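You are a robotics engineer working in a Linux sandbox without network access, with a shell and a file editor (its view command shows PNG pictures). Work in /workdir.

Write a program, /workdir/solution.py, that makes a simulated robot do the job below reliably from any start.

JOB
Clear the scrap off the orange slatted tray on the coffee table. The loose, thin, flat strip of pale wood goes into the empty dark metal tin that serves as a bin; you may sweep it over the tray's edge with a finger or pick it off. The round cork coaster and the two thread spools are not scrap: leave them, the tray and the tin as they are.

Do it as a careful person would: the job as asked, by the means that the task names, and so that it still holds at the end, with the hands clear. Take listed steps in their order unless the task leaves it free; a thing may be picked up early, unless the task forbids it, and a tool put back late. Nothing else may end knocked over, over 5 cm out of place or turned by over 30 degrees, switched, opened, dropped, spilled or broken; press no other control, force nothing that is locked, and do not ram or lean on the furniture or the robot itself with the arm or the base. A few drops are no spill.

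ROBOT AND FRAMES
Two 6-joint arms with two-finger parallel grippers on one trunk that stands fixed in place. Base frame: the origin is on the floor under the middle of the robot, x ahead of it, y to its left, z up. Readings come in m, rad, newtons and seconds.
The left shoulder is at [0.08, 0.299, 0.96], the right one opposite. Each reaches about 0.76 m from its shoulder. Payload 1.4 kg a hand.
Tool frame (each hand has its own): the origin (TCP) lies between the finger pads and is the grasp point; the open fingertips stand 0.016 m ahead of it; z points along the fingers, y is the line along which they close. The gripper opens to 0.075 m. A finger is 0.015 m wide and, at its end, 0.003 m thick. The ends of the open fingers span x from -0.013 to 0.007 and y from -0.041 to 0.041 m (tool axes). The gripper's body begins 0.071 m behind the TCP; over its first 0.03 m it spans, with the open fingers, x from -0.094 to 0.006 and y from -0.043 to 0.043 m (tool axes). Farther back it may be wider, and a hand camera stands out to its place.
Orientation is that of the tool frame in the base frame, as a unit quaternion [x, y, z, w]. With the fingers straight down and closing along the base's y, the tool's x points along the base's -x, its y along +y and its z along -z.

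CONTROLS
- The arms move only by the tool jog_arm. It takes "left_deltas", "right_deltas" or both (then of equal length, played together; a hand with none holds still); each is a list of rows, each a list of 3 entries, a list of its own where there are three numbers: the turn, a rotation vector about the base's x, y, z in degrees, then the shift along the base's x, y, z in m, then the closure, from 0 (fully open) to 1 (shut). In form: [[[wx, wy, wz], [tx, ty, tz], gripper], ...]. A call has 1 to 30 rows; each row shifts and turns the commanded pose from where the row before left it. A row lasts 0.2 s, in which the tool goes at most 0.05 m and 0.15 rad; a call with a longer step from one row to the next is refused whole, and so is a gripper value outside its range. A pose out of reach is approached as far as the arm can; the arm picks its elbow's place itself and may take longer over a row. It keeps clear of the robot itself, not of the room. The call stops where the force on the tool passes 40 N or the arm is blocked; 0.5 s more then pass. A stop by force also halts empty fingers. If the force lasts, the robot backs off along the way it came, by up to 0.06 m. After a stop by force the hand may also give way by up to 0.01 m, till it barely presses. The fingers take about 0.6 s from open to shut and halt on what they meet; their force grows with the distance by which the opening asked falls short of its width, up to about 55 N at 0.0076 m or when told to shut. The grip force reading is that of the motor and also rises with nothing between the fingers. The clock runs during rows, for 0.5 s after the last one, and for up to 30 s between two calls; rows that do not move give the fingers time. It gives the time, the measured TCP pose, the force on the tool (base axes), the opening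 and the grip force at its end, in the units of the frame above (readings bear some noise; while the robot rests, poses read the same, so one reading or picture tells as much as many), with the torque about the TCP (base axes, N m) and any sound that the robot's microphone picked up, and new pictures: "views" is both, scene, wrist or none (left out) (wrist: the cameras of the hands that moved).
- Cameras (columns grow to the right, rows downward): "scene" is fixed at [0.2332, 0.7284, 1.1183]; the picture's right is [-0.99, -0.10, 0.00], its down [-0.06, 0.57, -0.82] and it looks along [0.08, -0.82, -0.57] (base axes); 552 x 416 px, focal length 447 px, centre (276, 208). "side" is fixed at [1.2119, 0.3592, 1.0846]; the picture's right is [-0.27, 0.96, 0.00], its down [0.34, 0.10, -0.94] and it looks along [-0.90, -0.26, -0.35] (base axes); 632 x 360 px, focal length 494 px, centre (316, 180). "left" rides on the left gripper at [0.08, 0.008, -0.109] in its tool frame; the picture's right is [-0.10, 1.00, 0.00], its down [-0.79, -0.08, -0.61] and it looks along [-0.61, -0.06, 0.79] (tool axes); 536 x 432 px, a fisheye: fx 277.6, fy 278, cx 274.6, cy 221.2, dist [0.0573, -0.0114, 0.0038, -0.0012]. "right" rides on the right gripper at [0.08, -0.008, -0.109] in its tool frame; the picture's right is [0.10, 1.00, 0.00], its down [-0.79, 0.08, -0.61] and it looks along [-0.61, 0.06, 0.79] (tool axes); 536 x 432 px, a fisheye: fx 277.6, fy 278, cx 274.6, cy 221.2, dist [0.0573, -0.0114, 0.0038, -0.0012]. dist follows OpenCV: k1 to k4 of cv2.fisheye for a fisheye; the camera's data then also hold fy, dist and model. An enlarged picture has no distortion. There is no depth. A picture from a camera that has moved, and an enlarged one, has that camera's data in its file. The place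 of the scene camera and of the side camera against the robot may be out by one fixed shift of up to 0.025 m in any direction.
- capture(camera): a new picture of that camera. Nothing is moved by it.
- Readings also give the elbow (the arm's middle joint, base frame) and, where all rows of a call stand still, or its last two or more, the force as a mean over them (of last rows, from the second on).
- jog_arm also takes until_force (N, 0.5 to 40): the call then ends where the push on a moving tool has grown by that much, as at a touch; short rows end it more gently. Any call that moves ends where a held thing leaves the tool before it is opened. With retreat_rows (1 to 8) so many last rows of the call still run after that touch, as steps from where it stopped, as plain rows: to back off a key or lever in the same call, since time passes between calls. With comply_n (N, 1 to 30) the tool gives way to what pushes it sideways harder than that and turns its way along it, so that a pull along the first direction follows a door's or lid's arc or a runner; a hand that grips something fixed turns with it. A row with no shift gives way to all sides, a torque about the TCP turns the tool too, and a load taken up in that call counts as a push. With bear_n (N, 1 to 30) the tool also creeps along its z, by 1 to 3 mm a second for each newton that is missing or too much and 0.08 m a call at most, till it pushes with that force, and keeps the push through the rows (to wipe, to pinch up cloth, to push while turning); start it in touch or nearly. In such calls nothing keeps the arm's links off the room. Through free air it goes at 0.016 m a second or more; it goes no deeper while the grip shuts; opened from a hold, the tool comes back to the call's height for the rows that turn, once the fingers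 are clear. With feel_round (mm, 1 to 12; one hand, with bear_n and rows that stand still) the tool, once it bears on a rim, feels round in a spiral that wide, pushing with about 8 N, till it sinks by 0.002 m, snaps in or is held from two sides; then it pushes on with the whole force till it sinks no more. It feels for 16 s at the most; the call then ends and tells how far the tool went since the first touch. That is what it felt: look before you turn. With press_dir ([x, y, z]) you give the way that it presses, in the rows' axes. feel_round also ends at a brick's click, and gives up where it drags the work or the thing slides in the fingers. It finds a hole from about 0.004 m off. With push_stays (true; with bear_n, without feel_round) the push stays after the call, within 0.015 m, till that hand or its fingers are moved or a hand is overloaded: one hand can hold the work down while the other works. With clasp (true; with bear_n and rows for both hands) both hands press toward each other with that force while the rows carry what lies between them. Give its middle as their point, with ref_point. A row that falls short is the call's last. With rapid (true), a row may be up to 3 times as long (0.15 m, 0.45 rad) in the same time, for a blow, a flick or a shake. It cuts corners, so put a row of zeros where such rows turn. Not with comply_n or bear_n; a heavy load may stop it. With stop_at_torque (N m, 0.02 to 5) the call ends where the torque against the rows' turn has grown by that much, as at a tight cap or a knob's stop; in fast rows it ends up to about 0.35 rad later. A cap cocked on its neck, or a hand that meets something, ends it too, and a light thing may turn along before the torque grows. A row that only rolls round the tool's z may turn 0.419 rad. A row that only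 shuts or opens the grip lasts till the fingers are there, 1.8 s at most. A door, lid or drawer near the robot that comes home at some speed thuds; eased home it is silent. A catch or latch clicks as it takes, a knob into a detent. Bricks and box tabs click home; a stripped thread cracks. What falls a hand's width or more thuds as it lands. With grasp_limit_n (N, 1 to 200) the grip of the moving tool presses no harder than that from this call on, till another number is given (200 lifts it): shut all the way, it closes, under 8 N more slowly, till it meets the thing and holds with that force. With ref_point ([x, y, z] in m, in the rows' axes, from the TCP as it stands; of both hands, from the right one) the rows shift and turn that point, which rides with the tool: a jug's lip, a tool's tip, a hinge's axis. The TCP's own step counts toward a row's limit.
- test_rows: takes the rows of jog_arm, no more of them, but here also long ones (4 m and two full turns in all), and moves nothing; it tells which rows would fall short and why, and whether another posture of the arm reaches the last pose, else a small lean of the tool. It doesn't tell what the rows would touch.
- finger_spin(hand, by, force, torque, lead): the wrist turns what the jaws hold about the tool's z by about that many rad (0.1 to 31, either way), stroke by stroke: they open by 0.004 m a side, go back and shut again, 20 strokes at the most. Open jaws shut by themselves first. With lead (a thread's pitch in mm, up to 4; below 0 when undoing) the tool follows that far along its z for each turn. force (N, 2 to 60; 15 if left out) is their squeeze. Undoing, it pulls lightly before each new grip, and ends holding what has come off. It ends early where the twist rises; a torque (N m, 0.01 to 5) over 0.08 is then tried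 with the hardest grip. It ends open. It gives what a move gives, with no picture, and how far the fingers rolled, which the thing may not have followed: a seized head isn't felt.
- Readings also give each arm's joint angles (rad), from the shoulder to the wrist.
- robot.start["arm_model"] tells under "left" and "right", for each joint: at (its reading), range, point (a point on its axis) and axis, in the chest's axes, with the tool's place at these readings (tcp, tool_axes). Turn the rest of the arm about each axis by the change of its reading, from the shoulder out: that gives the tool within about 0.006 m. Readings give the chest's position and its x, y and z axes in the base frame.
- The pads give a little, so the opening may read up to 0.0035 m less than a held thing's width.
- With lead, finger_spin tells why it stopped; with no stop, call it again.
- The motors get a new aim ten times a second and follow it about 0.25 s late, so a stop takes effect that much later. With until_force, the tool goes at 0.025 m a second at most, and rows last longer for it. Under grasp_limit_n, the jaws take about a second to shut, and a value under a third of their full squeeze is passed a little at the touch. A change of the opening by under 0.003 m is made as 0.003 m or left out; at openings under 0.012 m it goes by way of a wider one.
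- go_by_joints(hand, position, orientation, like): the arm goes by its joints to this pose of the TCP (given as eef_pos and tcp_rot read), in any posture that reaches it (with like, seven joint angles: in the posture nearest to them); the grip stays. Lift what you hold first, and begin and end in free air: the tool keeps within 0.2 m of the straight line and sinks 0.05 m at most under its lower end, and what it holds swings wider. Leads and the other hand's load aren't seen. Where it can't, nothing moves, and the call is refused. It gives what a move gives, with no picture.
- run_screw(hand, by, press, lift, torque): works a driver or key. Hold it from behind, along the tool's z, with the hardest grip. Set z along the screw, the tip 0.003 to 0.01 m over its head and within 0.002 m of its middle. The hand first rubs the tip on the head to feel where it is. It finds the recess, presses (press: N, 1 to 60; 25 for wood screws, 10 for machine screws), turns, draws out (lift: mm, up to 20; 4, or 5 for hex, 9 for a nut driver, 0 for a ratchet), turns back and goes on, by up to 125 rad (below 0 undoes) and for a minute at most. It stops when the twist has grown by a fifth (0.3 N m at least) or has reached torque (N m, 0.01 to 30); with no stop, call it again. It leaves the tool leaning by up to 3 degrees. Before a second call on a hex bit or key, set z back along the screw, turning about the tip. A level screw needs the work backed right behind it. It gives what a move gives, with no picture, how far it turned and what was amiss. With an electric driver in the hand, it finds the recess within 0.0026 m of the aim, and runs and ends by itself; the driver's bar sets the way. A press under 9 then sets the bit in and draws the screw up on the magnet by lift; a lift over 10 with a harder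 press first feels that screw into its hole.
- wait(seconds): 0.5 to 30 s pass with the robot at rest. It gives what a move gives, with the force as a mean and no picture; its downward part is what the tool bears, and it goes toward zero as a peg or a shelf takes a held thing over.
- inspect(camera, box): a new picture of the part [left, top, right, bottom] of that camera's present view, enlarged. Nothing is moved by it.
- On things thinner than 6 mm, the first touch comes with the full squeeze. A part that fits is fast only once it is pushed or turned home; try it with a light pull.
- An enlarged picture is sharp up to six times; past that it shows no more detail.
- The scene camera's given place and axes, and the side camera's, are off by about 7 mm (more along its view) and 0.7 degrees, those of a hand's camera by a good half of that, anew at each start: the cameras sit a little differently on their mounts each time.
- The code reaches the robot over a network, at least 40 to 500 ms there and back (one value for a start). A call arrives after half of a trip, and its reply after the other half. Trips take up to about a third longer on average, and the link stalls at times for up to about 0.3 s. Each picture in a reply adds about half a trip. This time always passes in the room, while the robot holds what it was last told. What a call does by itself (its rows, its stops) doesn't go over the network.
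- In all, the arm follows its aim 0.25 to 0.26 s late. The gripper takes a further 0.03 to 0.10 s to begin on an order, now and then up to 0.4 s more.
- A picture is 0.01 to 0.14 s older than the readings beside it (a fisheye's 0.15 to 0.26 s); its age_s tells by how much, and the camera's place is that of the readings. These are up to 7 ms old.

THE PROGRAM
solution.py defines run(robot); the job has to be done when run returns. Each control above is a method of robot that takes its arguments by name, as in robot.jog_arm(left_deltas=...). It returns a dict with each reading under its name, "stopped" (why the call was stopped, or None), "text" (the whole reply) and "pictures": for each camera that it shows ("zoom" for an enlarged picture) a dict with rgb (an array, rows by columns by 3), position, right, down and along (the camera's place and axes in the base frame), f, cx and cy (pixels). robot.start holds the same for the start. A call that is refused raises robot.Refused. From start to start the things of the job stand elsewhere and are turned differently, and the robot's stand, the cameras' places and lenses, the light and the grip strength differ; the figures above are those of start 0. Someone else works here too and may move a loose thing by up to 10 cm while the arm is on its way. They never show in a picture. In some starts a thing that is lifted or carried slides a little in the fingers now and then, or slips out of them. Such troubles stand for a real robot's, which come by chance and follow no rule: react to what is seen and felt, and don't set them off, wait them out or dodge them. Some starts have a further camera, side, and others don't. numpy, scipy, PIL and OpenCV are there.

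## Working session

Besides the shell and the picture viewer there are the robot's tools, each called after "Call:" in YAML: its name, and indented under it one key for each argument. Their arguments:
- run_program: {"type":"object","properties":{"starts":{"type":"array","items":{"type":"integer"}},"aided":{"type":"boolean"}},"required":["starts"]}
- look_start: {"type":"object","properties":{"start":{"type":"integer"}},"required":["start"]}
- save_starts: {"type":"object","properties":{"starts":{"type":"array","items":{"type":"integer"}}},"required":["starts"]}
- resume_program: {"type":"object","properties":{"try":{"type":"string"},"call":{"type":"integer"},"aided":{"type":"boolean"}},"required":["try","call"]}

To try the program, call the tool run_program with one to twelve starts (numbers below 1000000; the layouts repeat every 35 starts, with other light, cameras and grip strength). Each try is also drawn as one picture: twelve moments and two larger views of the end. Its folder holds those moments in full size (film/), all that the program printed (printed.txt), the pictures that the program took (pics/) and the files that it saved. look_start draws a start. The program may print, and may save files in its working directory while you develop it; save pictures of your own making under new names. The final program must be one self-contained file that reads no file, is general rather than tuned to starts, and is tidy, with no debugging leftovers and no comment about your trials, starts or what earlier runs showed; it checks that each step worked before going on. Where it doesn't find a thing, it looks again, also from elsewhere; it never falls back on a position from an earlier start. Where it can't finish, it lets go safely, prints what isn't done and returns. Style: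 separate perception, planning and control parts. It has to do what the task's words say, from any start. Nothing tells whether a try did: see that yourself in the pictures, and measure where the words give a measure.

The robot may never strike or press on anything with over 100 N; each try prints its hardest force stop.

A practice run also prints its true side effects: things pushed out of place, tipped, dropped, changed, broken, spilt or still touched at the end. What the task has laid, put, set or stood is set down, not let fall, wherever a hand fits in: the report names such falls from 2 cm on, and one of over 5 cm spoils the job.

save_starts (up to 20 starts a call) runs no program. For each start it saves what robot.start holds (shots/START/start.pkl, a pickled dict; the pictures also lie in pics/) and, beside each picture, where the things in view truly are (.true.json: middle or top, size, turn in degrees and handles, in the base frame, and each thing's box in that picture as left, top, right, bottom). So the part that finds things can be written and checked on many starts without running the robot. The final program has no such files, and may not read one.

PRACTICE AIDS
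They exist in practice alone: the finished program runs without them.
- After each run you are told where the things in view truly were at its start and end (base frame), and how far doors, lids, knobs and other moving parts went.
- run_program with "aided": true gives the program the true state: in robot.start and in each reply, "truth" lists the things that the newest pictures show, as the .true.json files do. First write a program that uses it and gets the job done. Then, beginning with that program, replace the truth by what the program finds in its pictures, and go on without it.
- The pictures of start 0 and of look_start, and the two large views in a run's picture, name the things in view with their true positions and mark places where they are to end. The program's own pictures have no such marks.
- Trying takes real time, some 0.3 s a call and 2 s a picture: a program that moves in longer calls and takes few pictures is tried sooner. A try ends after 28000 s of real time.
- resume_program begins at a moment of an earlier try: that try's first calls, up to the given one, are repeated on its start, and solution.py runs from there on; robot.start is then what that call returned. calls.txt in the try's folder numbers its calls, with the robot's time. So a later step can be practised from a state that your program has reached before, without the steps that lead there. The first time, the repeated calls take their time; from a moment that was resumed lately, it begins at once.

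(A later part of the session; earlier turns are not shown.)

Call:
run_program:
  starts: [534369,890285,285976,744652,59843,180244,130195,426751,538332,283148,437044,623945]
  aided: false

```text
start 534369: the program ran to its end; ended at 87 s after 57 calls; force stops 0; side effects: none; picture: runs/014_start534369/film.png
truly, at the start (base frame, m): plant label middle [0.388, -0.057, 0.675], turned 86.0 degrees; loaf tin middle [0.374, 0.193, 0.515], turned 30.0 degrees; thread spool middle [0.32, -0.11, 0.696], turned 90.0 degrees; cork coaster middle [0.445, -0.092, 0.677], turned 90.0 degrees; thread spool middle [0.482, -0.1, 0.703], turned 90.0 degrees; slatted sofa arm tray middle [0.4, -0.09, 0.577], turned -180.0 degrees; coffee table middle [0.4, -0.005, 0.242], turned 87.0 degrees
truly, at the end (base frame, m): plant label middle [0.35, 0.187, 0.485], turned -152.0 degrees; loaf tin middle [0.374, 0.193, 0.515], turned 30.0 degrees; thread spool middle [0.482, -0.1, 0.703], turned 90.0 degrees; thread spool middle [0.32, -0.11, 0.696], turned 90.0 degrees; cork coaster middle [0.445, -0.092, 0.677], turned 90.0 degrees; slatted sofa arm tray middle [0.4, -0.09, 0.577], turned -180.0 degrees
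Done: the strip lies in the tin.

start 890285: the program ran to its end; ended at 90 s after 56 calls; force stops 0; side effects: none; picture: runs/014_start890285/film.png
truly, at the start (base frame, m): plant label middle [0.438, -0.157, 0.675], turned 86.0 degrees; loaf tin middle [0.409, 0.114, 0.515], turned 180.0 degrees; thread spool middle [0.37, -0.21, 0.696], turned 90.0 degrees; thread spool middle [0.532, -0.2, 0.703], turned 90.0 degrees; cork coaster middle [0.495, -0.192, 0.677], turned 90.0 degrees; slatted sofa arm tray middle [0.45, -0.19, 0.577], turned -180.0 degrees
truly, at the end (base frame, m): plant label middle [0.398, 0.122, 0.485], turned 179.0 degrees; loaf tin middle [0.409, 0.114, 0.515], turned 180.0 degrees; thread spool middle [0.37, -0.21, 0.696], turned 90.0 degrees; cork coaster middle [0.495, -0.193, 0.677], turned 90.0 degrees; thread spool middle [0.532, -0.2, 0.703], turned 90.0 degrees; slatted sofa arm tray middle [0.45, -0.19, 0.577], turned 180.0 degrees
Done: the strip lies in the tin.

start 285976: the program ran to its end; ended at 109 s after 59 calls; force stops 0; side effects: none; picture: runs/014_start285976/film.png
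truly, at the start (base frame, m): plant label middle [0.388, -0.057, 0.675], turned 86.0 degrees; loaf tin middle [0.406, 0.15, 0.515], turned -8.0 degrees; thread spool middle [0.32, -0.11, 0.696], turned 90.0 degrees; thread spool middle [0.482, -0.1, 0.703], turned 90.0 degrees; cork coaster middle [0.445, -0.092, 0.677], turned 90.0 degrees; slatted sofa arm tray middle [0.4, -0.09, 0.577], turned -180.0 degrees
truly, at the end (base frame, m): plant label middle [0.379, 0.156, 0.485], turned 173.0 degrees; loaf tin middle [0.406, 0.15, 0.515], turned -8.0 degrees; thread spool middle [0.482, -0.1, 0.703], turned 90.0 degrees; cork coaster middle [0.445, -0.093, 0.677], turned 90.0 degrees; thread spool middle [0.32, -0.11, 0.696], turned 90.0 degrees; slatted sofa arm tray middle [0.4, -0.09, 0.577], turned 180.0 degrees
Done: the strip lies in the tin.

start 744652: the program ran to its end; ended at 85 s after 58 calls; force stops 0; side effects: none; picture: runs/014_start744652/film.png
truly, at the start (base frame, m): plant label middle [0.388, -0.107, 0.675], turned 86.0 degrees; loaf tin middle [0.45, 0.153, 0.515], turned -14.0 degrees; thread spool middle [0.32, -0.16, 0.696], turned 90.0 degrees; thread spool middle [0.482, -0.15, 0.703], turned 90.0 degrees; cork coaster middle [0.445, -0.142, 0.677], turned 90.0 degrees; slatted sofa arm tray middle [0.4, -0.14, 0.577], turned -180.0 degrees
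truly, at the end (base frame, m): plant label middle [0.425, 0.16, 0.485], turned 165.0 degrees; loaf tin middle [0.45, 0.153, 0.515], turned -14.0 degrees; thread spool middle [0.32, -0.16, 0.696], turned 90.0 degrees; thread spool middle [0.482, -0.15, 0.703], turned 90.0 degrees; cork coaster middle [0.445, -0.143, 0.677], turned 90.0 degrees; slatted sofa arm tray middle [0.4, -0.14, 0.577], turned -180.0 degrees
Done: the strip lies in the tin.

start 59843: the program ran to its end; ended at 83 s after 57 calls; force stops 0; side effects: none; picture: runs/014_start59843/film.png
truly, at the start (base frame, m): plant label middle [0.338, -0.107, 0.675], turned 86.0 degrees; loaf tin middle [0.272, 0.149, 0.515], turned -123.0 degrees; thread spool middle [0.432, -0.15, 0.703], turned 90.0 degrees; cork coaster middle [0.395, -0.142, 0.677], turned 90.0 degrees; thread spool middle [0.27, -0.16, 0.696], turned 90.0 degrees; slatted sofa arm tray middle [0.35, -0.14, 0.577], turned -180.0 degrees; coffee table middle [0.35, -0.055, 0.242], turned 87.0 degrees
truly, at the end (base frame, m): plant label middle [0.273, 0.156, 0.485], turned 57.0 degrees; loaf tin middle [0.272, 0.149, 0.515], turned -123.0 degrees; thread spool middle [0.27, -0.16, 0.696], turned 90.0 degrees; thread spool middle [0.432, -0.15, 0.703], turned 90.0 degrees; cork coaster middle [0.395, -0.143, 0.677], turned 90.0 degrees; slatted sofa arm tray middle [0.35, -0.14, 0.577], turned -180.0 degrees
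Done: the strip lies in the tin.

start 180244: the program ran to its end; ended at 99 s after 62 calls; force stops 0; side effects: none; picture: runs/014_start180244/film.png
truly, at the start (base frame, m): plant label middle [0.388, -0.107, 0.675], turned 86.0 degrees; loaf tin middle [0.517, 0.132, 0.515], turned -2.0 degrees; thread spool middle [0.32, -0.16, 0.696], turned 90.0 degrees; cork coaster middle [0.445, -0.142, 0.677], turned 90.0 degrees; thread spool middle [0.482, -0.15, 0.703], turned 90.0 degrees; slatted sofa arm tray middle [0.4, -0.14, 0.577], turned -180.0 degrees; coffee table middle [0.4, -0.055, 0.242], turned 87.0 degrees
truly, at the end (base frame, m): plant label middle [0.489, 0.135, 0.485], turned -180.0 degrees; loaf tin middle [0.517, 0.132, 0.515], turned -2.0 degrees; thread spool middle [0.32, -0.16, 0.696], turned 90.0 degrees; thread spool middle [0.482, -0.15, 0.703], turned 90.0 degrees; cork coaster middle [0.445, -0.143, 0.677], turned 90.0 degrees; slatted sofa arm tray middle [0.4, -0.14, 0.577], turned 180.0 degrees
Done: the strip lies in the tin.

start 130195: the program ran to its end; ended at 99 s after 59 calls; force stops 0; side effects: none; picture: runs/014_start130195/film.png
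truly, at the start (base frame, m): plant label middle [0.338, -0.107, 0.675], turned 86.0 degrees; loaf tin middle [0.445, 0.108, 0.515], turned -5.0 degrees; thread spool middle [0.432, -0.15, 0.703], turned 90.0 degrees; cork coaster middle [0.395, -0.142, 0.677], turned 90.0 degrees; thread spool middle [0.27, -0.16, 0.696], turned 90.0 degrees; slatted sofa arm tray middle [0.35, -0.14, 0.577], turned -180.0 degrees; coffee table middle [0.35, -0.055, 0.242], turned 87.0 degrees
truly, at the end (base frame, m): plant label middle [0.418, 0.113, 0.485], turned 175.0 degrees; loaf tin middle [0.445, 0.108, 0.515], turned -5.0 degrees; thread spool middle [0.27, -0.16, 0.696], turned 90.0 degrees; thread spool middle [0.432, -0.15, 0.703], turned 90.0 degrees; cork coaster middle [0.395, -0.143, 0.677], turned 90.0 degrees; slatted sofa arm tray middle [0.35, -0.14, 0.577], turned 180.0 degrees
Done: the strip lies in the tin.

start 426751: the program ran to its end; ended at 92 s after 60 calls; force stops 0; side effects: none; picture: runs/014_start426751/film.png
truly, at the start (base frame, m): plant label middle [0.388, -0.107, 0.675], turned 86.0 degrees; loaf tin middle [0.329, 0.151, 0.515], turned 110.0 degrees; thread spool middle [0.32, -0.16, 0.696], turned 90.0 degrees; cork coaster middle [0.445, -0.142, 0.677], turned 90.0 degrees; thread spool middle [0.482, -0.15, 0.703], turned 90.0 degrees; slatted sofa arm tray middle [0.4, -0.14, 0.577], turned -180.0 degrees; coffee table middle [0.4, -0.055, 0.242], turned 87.0 degrees
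truly, at the end (base frame, m): plant label middle [0.318, 0.163, 0.485], turned 109.0 degrees; loaf tin middle [0.329, 0.151, 0.515], turned 110.0 degrees; thread spool middle [0.32, -0.16, 0.696], turned 90.0 degrees; thread spool middle [0.482, -0.15, 0.703], turned 90.0 degrees; cork coaster middle [0.445, -0.143, 0.677], turned 90.0 degrees; slatted sofa arm tray middle [0.4, -0.14, 0.577], turned 180.0 degrees
Done: the strip lies in the tin.

start 538332: the program ran to its end; ended at 85 s after 57 calls; force stops 0; side effects: none; picture: runs/014_start538332/film.png
truly, at the start (base frame, m): plant label middle [0.338, -0.107, 0.675], turned 86.0 degrees; loaf tin middle [0.324, 0.144, 0.515], turned 168.0 degrees; thread spool middle [0.432, -0.15, 0.703], turned 90.0 degrees; cork coaster middle [0.395, -0.142, 0.677], turned 90.0 degrees; thread spool middle [0.27, -0.16, 0.696], turned 90.0 degrees; slatted sofa arm tray middle [0.35, -0.14, 0.577], turned -180.0 degrees; coffee table middle [0.35, -0.055, 0.242], turned 87.0 degrees
truly, at the end (base frame, m): plant label middle [0.304, 0.152, 0.485], turned 168.0 degrees; loaf tin middle [0.324, 0.144, 0.515], turned 168.0 degrees; thread spool middle [0.27, -0.16, 0.696], turned 90.0 degrees; thread spool middle [0.432, -0.15, 0.703], turned 90.0 degrees; cork coaster middle [0.395, -0.143, 0.677], turned 90.0 degrees; slatted sofa arm tray middle [0.35, -0.14, 0.577], turned -180.0 degrees
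Done: the strip lies in the tin.

start 283148: the program ran to its end; ended at 86 s after 59 calls; force stops 0; side effects: none; picture: runs/014_start283148/film.png
truly, at the start (base frame, m): plant label middle [0.438, -0.057, 0.675], turned 86.0 degrees; loaf tin middle [0.432, 0.177, 0.515], turned 5.0 degrees; thread spool middle [0.37, -0.11, 0.696], turned 90.0 degrees; cork coaster middle [0.495, -0.092, 0.677], turned 90.0 degrees; thread spool middle [0.532, -0.1, 0.703], turned 90.0 degrees; slatted sofa arm tray middle [0.45, -0.09, 0.577], turned -180.0 degrees
truly, at the end (base frame, m): plant label middle [0.415, 0.18, 0.485], turned -177.0 degrees; loaf tin middle [0.432, 0.177, 0.515], turned 5.0 degrees; thread spool middle [0.37, -0.11, 0.696], turned 90.0 degrees; cork coaster middle [0.495, -0.092, 0.677], turned 90.0 degrees; thread spool middle [0.532, -0.1, 0.703], turned 90.0 degrees; slatted sofa arm tray middle [0.45, -0.09, 0.577], turned -180.0 degrees
Done: the strip lies in the tin.

start 437044: the program ran to its end; ended at 80 s after 54 calls; force stops 0; side effects: none; picture: runs/014_start437044/film.png
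truly, at the start (base frame, m): plant label middle [0.388, -0.107, 0.675], turned 86.0 degrees; loaf tin middle [0.278, 0.158, 0.515], turned 124.0 degrees; thread spool middle [0.32, -0.16, 0.696], turned 90.0 degrees; cork coaster middle [0.445, -0.142, 0.677], turned 90.0 degrees; thread spool middle [0.482, -0.15, 0.703], turned 90.0 degrees; slatted sofa arm tray middle [0.4, -0.14, 0.577], turned -180.0 degrees; coffee table middle [0.4, -0.055, 0.242], turned 87.0 degrees
truly, at the end (base frame, m): plant label middle [0.267, 0.171, 0.485], turned 123.0 degrees; loaf tin middle [0.278, 0.158, 0.515], turned 124.0 degrees; thread spool middle [0.32, -0.16, 0.696], turned 90.0 degrees; thread spool middle [0.482, -0.15, 0.703], turned 90.0 degrees; cork coaster middle [0.445, -0.143, 0.677], turned 90.0 degrees; slatted sofa arm tray middle [0.4, -0.14, 0.577], turned -180.0 degrees
Done: the strip lies in the tin.

start 623945: the program ran to its end; ended at 84 s after 55 calls; force stops 0; side effects: none; picture: runs/014_start623945/film.png
truly, at the start (base frame, m): plant label middle [0.388, -0.057, 0.675], turned 86.0 degrees; loaf tin middle [0.289, 0.2, 0.515], turned -70.0 degrees; thread spool middle [0.32, -0.11, 0.696], turned 90.0 degrees; thread spool middle [0.482, -0.1, 0.703], turned 90.0 degrees; cork coaster middle [0.445, -0.092, 0.677], turned 90.0 degrees; slatted sofa arm tray middle [0.4, -0.09, 0.577], turned -180.0 degrees
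truly, at the end (base frame, m): plant label middle [0.281, 0.215, 0.485], turned 109.0 degrees; loaf tin middle [0.289, 0.2, 0.515], turned -70.0 degrees; thread spool middle [0.482, -0.1, 0.703], turned 90.0 degrees; cork coaster middle [0.445, -0.093, 0.677], turned 90.0 degrees; thread spool middle [0.32, -0.11, 0.696], turned 90.0 degrees; slatted sofa arm tray middle [0.4, -0.09, 0.577], turned 180.0 degrees
Done: the strip lies in the tin.
```

Call:
run_program:
  starts: [117286,658562,286303,15369,838920,248891,468447,320888,209169,878545,446996,183377]
  aided: false

```text
start 117286: the program ran to its end; ended at 93 s after 56 calls; force stops 0; side effects: none; picture: runs/015_start117286/film.png
truly, at the start (base frame, m): plant label middle [0.338, -0.107, 0.675], turned 86.0 degrees; loaf tin middle [0.366, 0.144, 0.515], turned 94.0 degrees; thread spool middle [0.432, -0.15, 0.703], turned 90.0 degrees; thread spool middle [0.27, -0.16, 0.696], turned 90.0 degrees; cork coaster middle [0.395, -0.142, 0.677], turned 90.0 degrees; slatted sofa arm tray middle [0.35, -0.14, 0.577], turned -180.0 degrees
truly, at the end (base frame, m): plant label middle [0.36, 0.164, 0.485], turned 94.0 degrees; loaf tin middle [0.366, 0.144, 0.515], turned 94.0 degrees; thread spool middle [0.27, -0.16, 0.696], turned 90.0 degrees; thread spool middle [0.432, -0.15, 0.703], turned 90.0 degrees; cork coaster middle [0.395, -0.143, 0.677], turned 90.0 degrees; slatted sofa arm tray middle [0.35, -0.14, 0.577], turned 180.0 degrees
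Done: the strip lies in the tin.

start 658562: the program ran to its end; ended at 92 s after 63 calls; force stops 0; side effects: none; picture: runs/015_start658562/film.png
truly, at the start (base frame, m): plant label middle [0.438, -0.157, 0.675], turned 86.0 degrees; loaf tin middle [0.494, 0.076, 0.515], turned -154.0 degrees; thread spool middle [0.37, -0.21, 0.696], turned 90.0 degrees; cork coaster middle [0.495, -0.192, 0.677], turned 90.0 degrees; thread spool middle [0.532, -0.2, 0.703], turned 90.0 degrees; slatted sofa arm tray middle [0.45, -0.19, 0.577], turned -180.0 degrees
truly, at the end (base frame, m): plant label middle [0.475, 0.071, 0.485], turned -154.0 degrees; loaf tin middle [0.494, 0.076, 0.515], turned -154.0 degrees; thread spool middle [0.37, -0.21, 0.696], turned 90.0 degrees; cork coaster middle [0.495, -0.193, 0.677], turned 90.0 degrees; thread spool middle [0.532, -0.2, 0.703], turned 90.0 degrees; slatted sofa arm tray middle [0.45, -0.19, 0.577], turned -180.0 degrees
Done: the strip lies in the tin.

start 286303: the program ran to its end; ended at 97 s after 55 calls; force stops 0; side effects: none; picture: runs/015_start286303/film.png
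truly, at the start (base frame, m): plant label middle [0.338, -0.107, 0.675], turned 86.0 degrees; loaf tin middle [0.221, 0.095, 0.515], turned 3.0 degrees; thread spool middle [0.432, -0.15, 0.703], turned 90.0 degrees; cork coaster middle [0.395, -0.142, 0.677], turned 90.0 degrees; thread spool middle [0.27, -0.16, 0.696], turned 90.0 degrees; slatted sofa arm tray middle [0.35, -0.14, 0.577], turned -180.0 degrees
truly, at the end (base frame, m): plant label middle [0.224, 0.1, 0.485], turned -177.0 degrees; loaf tin middle [0.221, 0.095, 0.515], turned 3.0 degrees; thread spool middle [0.27, -0.16, 0.696], turned 90.0 degrees; thread spool middle [0.432, -0.15, 0.703], turned 90.0 degrees; cork coaster middle [0.395, -0.143, 0.677], turned 90.0 degrees; slatted sofa arm tray middle [0.35, -0.14, 0.577], turned -180.0 degrees
Done: the strip lies in the tin.

start 15369: the program ran to its end; ended at 93 s after 57 calls; force stops 0; side effects: none; picture: runs/015_start15369/film.png
truly, at the start (base frame, m): plant label middle [0.388, -0.107, 0.675], turned 86.0 degrees; loaf tin middle [0.349, 0.155, 0.515], turned -52.0 degrees; thread spool middle [0.32, -0.16, 0.696], turned 90.0 degrees; thread spool middle [0.482, -0.15, 0.703], turned 90.0 degrees; cork coaster middle [0.445, -0.142, 0.677], turned 90.0 degrees; slatted sofa arm tray middle [0.4, -0.14, 0.577], turned -180.0 degrees
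truly, at the end (base frame, m): plant label middle [0.333, 0.17, 0.485], turned 127.0 degrees; loaf tin middle [0.349, 0.155, 0.515], turned -52.0 degrees; thread spool middle [0.32, -0.16, 0.696], turned 90.0 degrees; thread spool middle [0.482, -0.15, 0.703], turned 90.0 degrees; cork coaster middle [0.445, -0.143, 0.677], turned 90.0 degrees; slatted sofa arm tray middle [0.4, -0.14, 0.577], turned 180.0 degrees
Done: the strip lies in the tin.

start 838920: the program ran to its end; ended at 94 s after 57 calls; force stops 0; side effects: none; picture: runs/015_start838920/film.png
truly, at the start (base frame, m): plant label middle [0.388, -0.107, 0.675], turned 86.0 degrees; loaf tin middle [0.29, 0.147, 0.515], turned -112.0 degrees; thread spool middle [0.32, -0.16, 0.696], turned 90.0 degrees; thread spool middle [0.482, -0.15, 0.703], turned 90.0 degrees; cork coaster middle [0.445, -0.142, 0.677], turned 90.0 degrees; slatted sofa arm tray middle [0.4, -0.14, 0.577], turned -180.0 degrees; coffee table middle [0.4, -0.055, 0.242], turned 87.0 degrees
truly, at the end (base frame, m): plant label middle [0.288, 0.161, 0.485], turned 66.0 degrees; loaf tin middle [0.29, 0.147, 0.515], turned -112.0 degrees; thread spool middle [0.32, -0.16, 0.696], turned 90.0 degrees; thread spool middle [0.482, -0.15, 0.703], turned 90.0 degrees; cork coaster middle [0.445, -0.143, 0.677], turned 90.0 degrees; slatted sofa arm tray middle [0.4, -0.14, 0.577], turned 180.0 degrees
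Done: the strip lies in the tin.

start 248891: the program ran to its end; ended at 85 s after 56 calls; force stops 0; side effects: none; picture: runs/015_start248891/film.png
truly, at the start (base frame, m): plant label middle [0.338, -0.107, 0.675], turned 86.0 degrees; loaf tin middle [0.293, 0.147, 0.515], turned 150.0 degrees; thread spool middle [0.432, -0.15, 0.703], turned 90.0 degrees; cork coaster middle [0.395, -0.142, 0.677], turned 90.0 degrees; thread spool middle [0.27, -0.16, 0.696], turned 90.0 degrees; slatted sofa arm tray middle [0.35, -0.14, 0.577], turned -180.0 degrees; coffee table middle [0.35, -0.055, 0.242], turned 87.0 degrees
truly, at the end (base frame, m): plant label middle [0.271, 0.161, 0.485], turned 149.0 degrees; loaf tin middle [0.293, 0.147, 0.515], turned 150.0 degrees; thread spool middle [0.27, -0.16, 0.696], turned 90.0 degrees; thread spool middle [0.432, -0.15, 0.703], turned 90.0 degrees; cork coaster middle [0.395, -0.143, 0.677], turned 90.0 degrees; slatted sofa arm tray middle [0.35, -0.14, 0.577], turned 180.0 degrees
Done: the strip lies in the tin.

start 468447: the program ran to its end; ended at 93 s after 57 calls; force stops 0; side effects: none; picture: runs/015_start468447/film.png
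truly, at the start (base frame, m): plant label middle [0.338, -0.107, 0.675], turned 86.0 degrees; loaf tin middle [0.306, 0.105, 0.515], turned 179.0 degrees; thread spool middle [0.432, -0.15, 0.703], turned 90.0 degrees; cork coaster middle [0.395, -0.142, 0.677], turned 90.0 degrees; thread spool middle [0.27, -0.16, 0.696], turned 90.0 degrees; slatted sofa arm tray middle [0.35, -0.14, 0.577], turned -180.0 degrees
truly, at the end (base frame, m): plant label middle [0.283, 0.113, 0.485], turned 179.0 degrees; loaf tin middle [0.306, 0.105, 0.515], turned 179.0 degrees; thread spool middle [0.27, -0.16, 0.696], turned 90.0 degrees; thread spool middle [0.432, -0.15, 0.703], turned 90.0 degrees; cork coaster middle [0.395, -0.143, 0.677], turned 90.0 degrees; slatted sofa arm tray middle [0.35, -0.14, 0.577], turned -180.0 degrees
Done: the strip lies in the tin.

start 320888: the program ran to its end; ended at 89 s after 56 calls; force stops 0; side effects: none; picture: runs/015_start320888/film.png
truly, at the start (base frame, m): plant label middle [0.338, -0.107, 0.675], turned 86.0 degrees; loaf tin middle [0.458, 0.132, 0.515], turned 8.0 degrees; thread spool middle [0.432, -0.15, 0.703], turned 90.0 degrees; cork coaster middle [0.395, -0.142, 0.677], turned 90.0 degrees; thread spool middle [0.27, -0.16, 0.696], turned 90.0 degrees; slatted sofa arm tray middle [0.35, -0.14, 0.577], turned -180.0 degrees; coffee table middle [0.35, -0.055, 0.242], turned 87.0 degrees
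truly, at the end (base frame, m): plant label middle [0.434, 0.135, 0.485], turned -173.0 degrees; loaf tin middle [0.458, 0.132, 0.515], turned 8.0 degrees; thread spool middle [0.27, -0.16, 0.696], turned 90.0 degrees; thread spool middle [0.432, -0.15, 0.703], turned 90.0 degrees; cork coaster middle [0.395, -0.143, 0.677], turned 90.0 degrees; slatted sofa arm tray middle [0.35, -0.14, 0.577], turned 180.0 degrees
Done: the strip lies in the tin.

start 209169: the program ran to its end; ended at 88 s after 51 calls; force stops 0; side effects: none; picture: runs/015_start209169/film.png
truly, at the start (base frame, m): plant label middle [0.338, -0.107, 0.675], turned 86.0 degrees; loaf tin middle [0.273, 0.164, 0.515], turned -31.0 degrees; thread spool middle [0.432, -0.15, 0.703], turned 90.0 degrees; cork coaster middle [0.395, -0.142, 0.677], turned 90.0 degrees; thread spool middle [0.27, -0.16, 0.696], turned 90.0 degrees; slatted sofa arm tray middle [0.35, -0.14, 0.577], turned -180.0 degrees; coffee table middle [0.35, -0.055, 0.242], turned 87.0 degrees
truly, at the end (base frame, m): plant label middle [0.254, 0.175, 0.485], turned 148.0 degrees; loaf tin middle [0.273, 0.164, 0.515], turned -31.0 degrees; thread spool middle [0.27, -0.16, 0.696], turned 90.0 degrees; thread spool middle [0.432, -0.15, 0.703], turned 90.0 degrees; cork coaster middle [0.395, -0.143, 0.677], turned 90.0 degrees; slatted sofa arm tray middle [0.35, -0.14, 0.577], turned -180.0 degrees
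Done: the strip lies in the tin.

start 878545: the program ran to its end; ended at 94 s after 65 calls; force stops 0; side effects: none; picture: runs/015_start878545/film.png
truly, at the start (base frame, m): plant label middle [0.438, -0.157, 0.675], turned 86.0 degrees; loaf tin middle [0.533, 0.067, 0.515], turned -180.0 degrees; thread spool middle [0.37, -0.21, 0.696], turned 90.0 degrees; cork coaster middle [0.495, -0.192, 0.677], turned 90.0 degrees; thread spool middle [0.532, -0.2, 0.703], turned 90.0 degrees; slatted sofa arm tray middle [0.45, -0.19, 0.577], turned -180.0 degrees; coffee table middle [0.45, -0.105, 0.242], turned 87.0 degrees
truly, at the end (base frame, m): plant label middle [0.509, 0.059, 0.485], turned 176.0 degrees; loaf tin middle [0.533, 0.067, 0.515], turned -179.0 degrees; thread spool middle [0.37, -0.21, 0.696], turned 90.0 degrees; cork coaster middle [0.495, -0.193, 0.677], turned 90.0 degrees; thread spool middle [0.532, -0.2, 0.703], turned 90.0 degrees; slatted sofa arm tray middle [0.45, -0.19, 0.577], turned 180.0 degrees
Done: the strip lies in the tin.

start 446996: the program ran to its end; ended at 87 s after 61 calls; force stops 0; side effects: none; picture: runs/015_start446996/film.png
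truly, at the start (base frame, m): plant label middle [0.388, -0.057, 0.675], turned 86.0 degrees; loaf tin middle [0.458, 0.198, 0.515], turned -112.0 degrees; thread spool middle [0.32, -0.11, 0.696], turned 90.0 degrees; cork coaster middle [0.445, -0.092, 0.677], turned 90.0 degrees; thread spool middle [0.482, -0.1, 0.703], turned 90.0 degrees; slatted sofa arm tray middle [0.4, -0.09, 0.577], turned -180.0 degrees
truly, at the end (base frame, m): plant label middle [0.457, 0.217, 0.485], turned 68.0 degrees; loaf tin middle [0.458, 0.198, 0.515], turned -112.0 degrees; thread spool middle [0.482, -0.1, 0.703], turned 90.0 degrees; cork coaster middle [0.445, -0.092, 0.677], turned 90.0 degrees; thread spool middle [0.32, -0.11, 0.696], turned 90.0 degrees; slatted sofa arm tray middle [0.4, -0.09, 0.577], turned -180.0 degrees
Done: the strip lies in the tin.

start 183377: the program ran to its end; ended at 105 s after 59 calls; force stops 0; side effects: none; picture: runs/015_start183377/film.png
truly, at the start (base frame, m): plant label middle [0.388, -0.107, 0.675], turned 86.0 degrees; loaf tin middle [0.327, 0.146, 0.515], turned -2.0 degrees; thread spool middle [0.32, -0.16, 0.696], turned 90.0 degrees; thread spool middle [0.482, -0.15, 0.703], turned 90.0 degrees; cork coaster middle [0.445, -0.142, 0.677], turned 90.0 degrees; slatted sofa arm tray middle [0.4, -0.14, 0.577], turned -180.0 degrees
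truly, at the end (base frame, m): plant label middle [0.309, 0.149, 0.485], turned 177.0 degrees; loaf tin middle [0.327, 0.146, 0.515], turned -2.0 degrees; thread spool middle [0.32, -0.16, 0.696], turned 90.0 degrees; thread spool middle [0.482, -0.15, 0.703], turned 90.0 degrees; cork coaster middle [0.445, -0.143, 0.677], turned 90.0 degrees; slatted sofa arm tray middle [0.4, -0.14, 0.577], turned 180.0 degrees
Done: the strip lies in the tin.
```

View /workdir/runs/015_start286303/film.png

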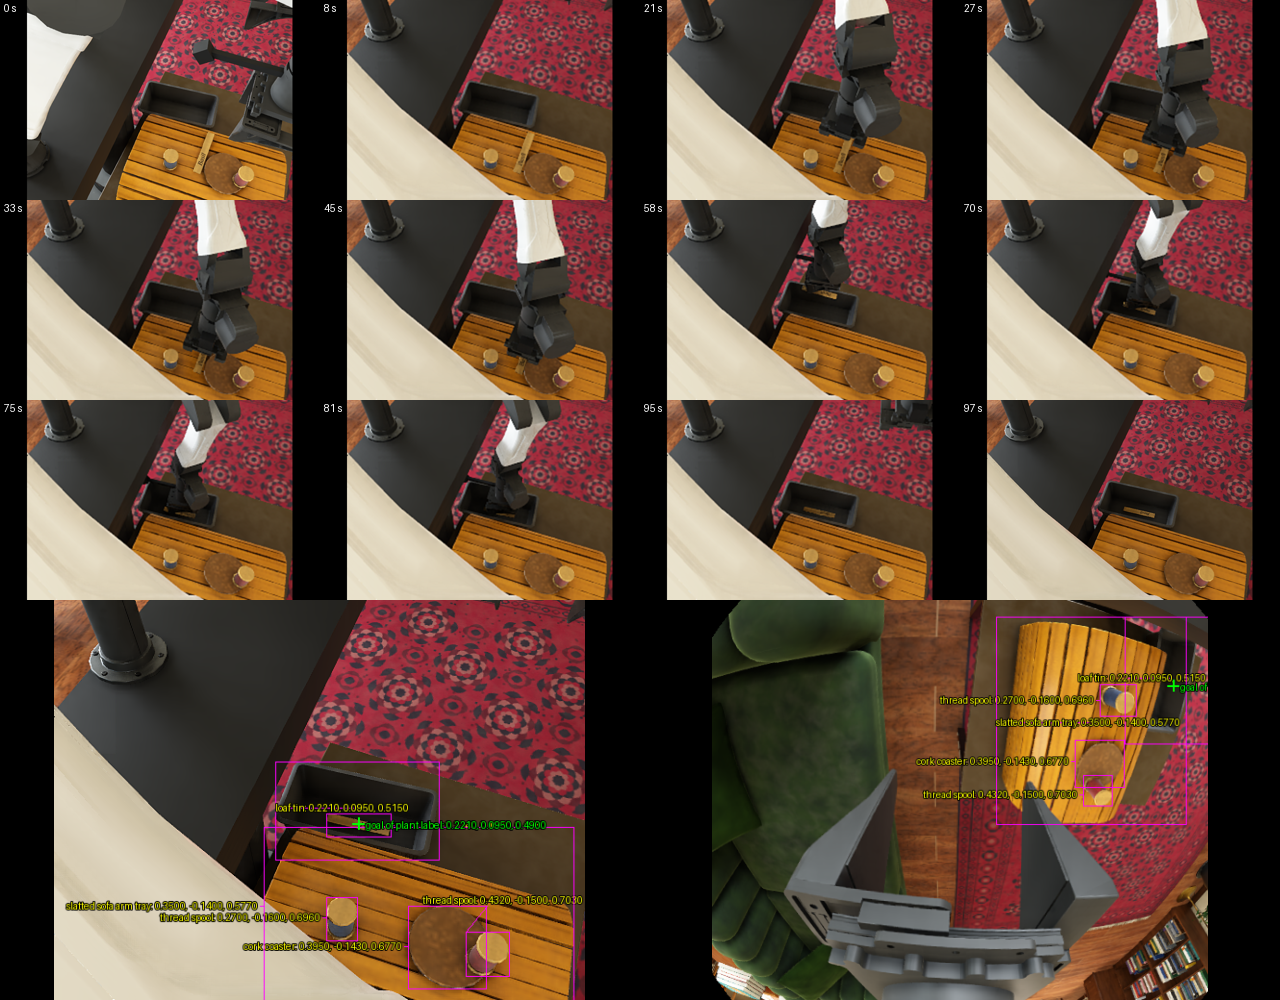

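```bash
cd /workdir && md5sum solution.py && cmp solution.py final.py && cat runs/01[345]_*/printed.txt | sort | uniq -c
```

```text
f1f6c4892e41d29e70dc86acde0140d7  solution.py
     36 Done: the strip lies in the tin.
```

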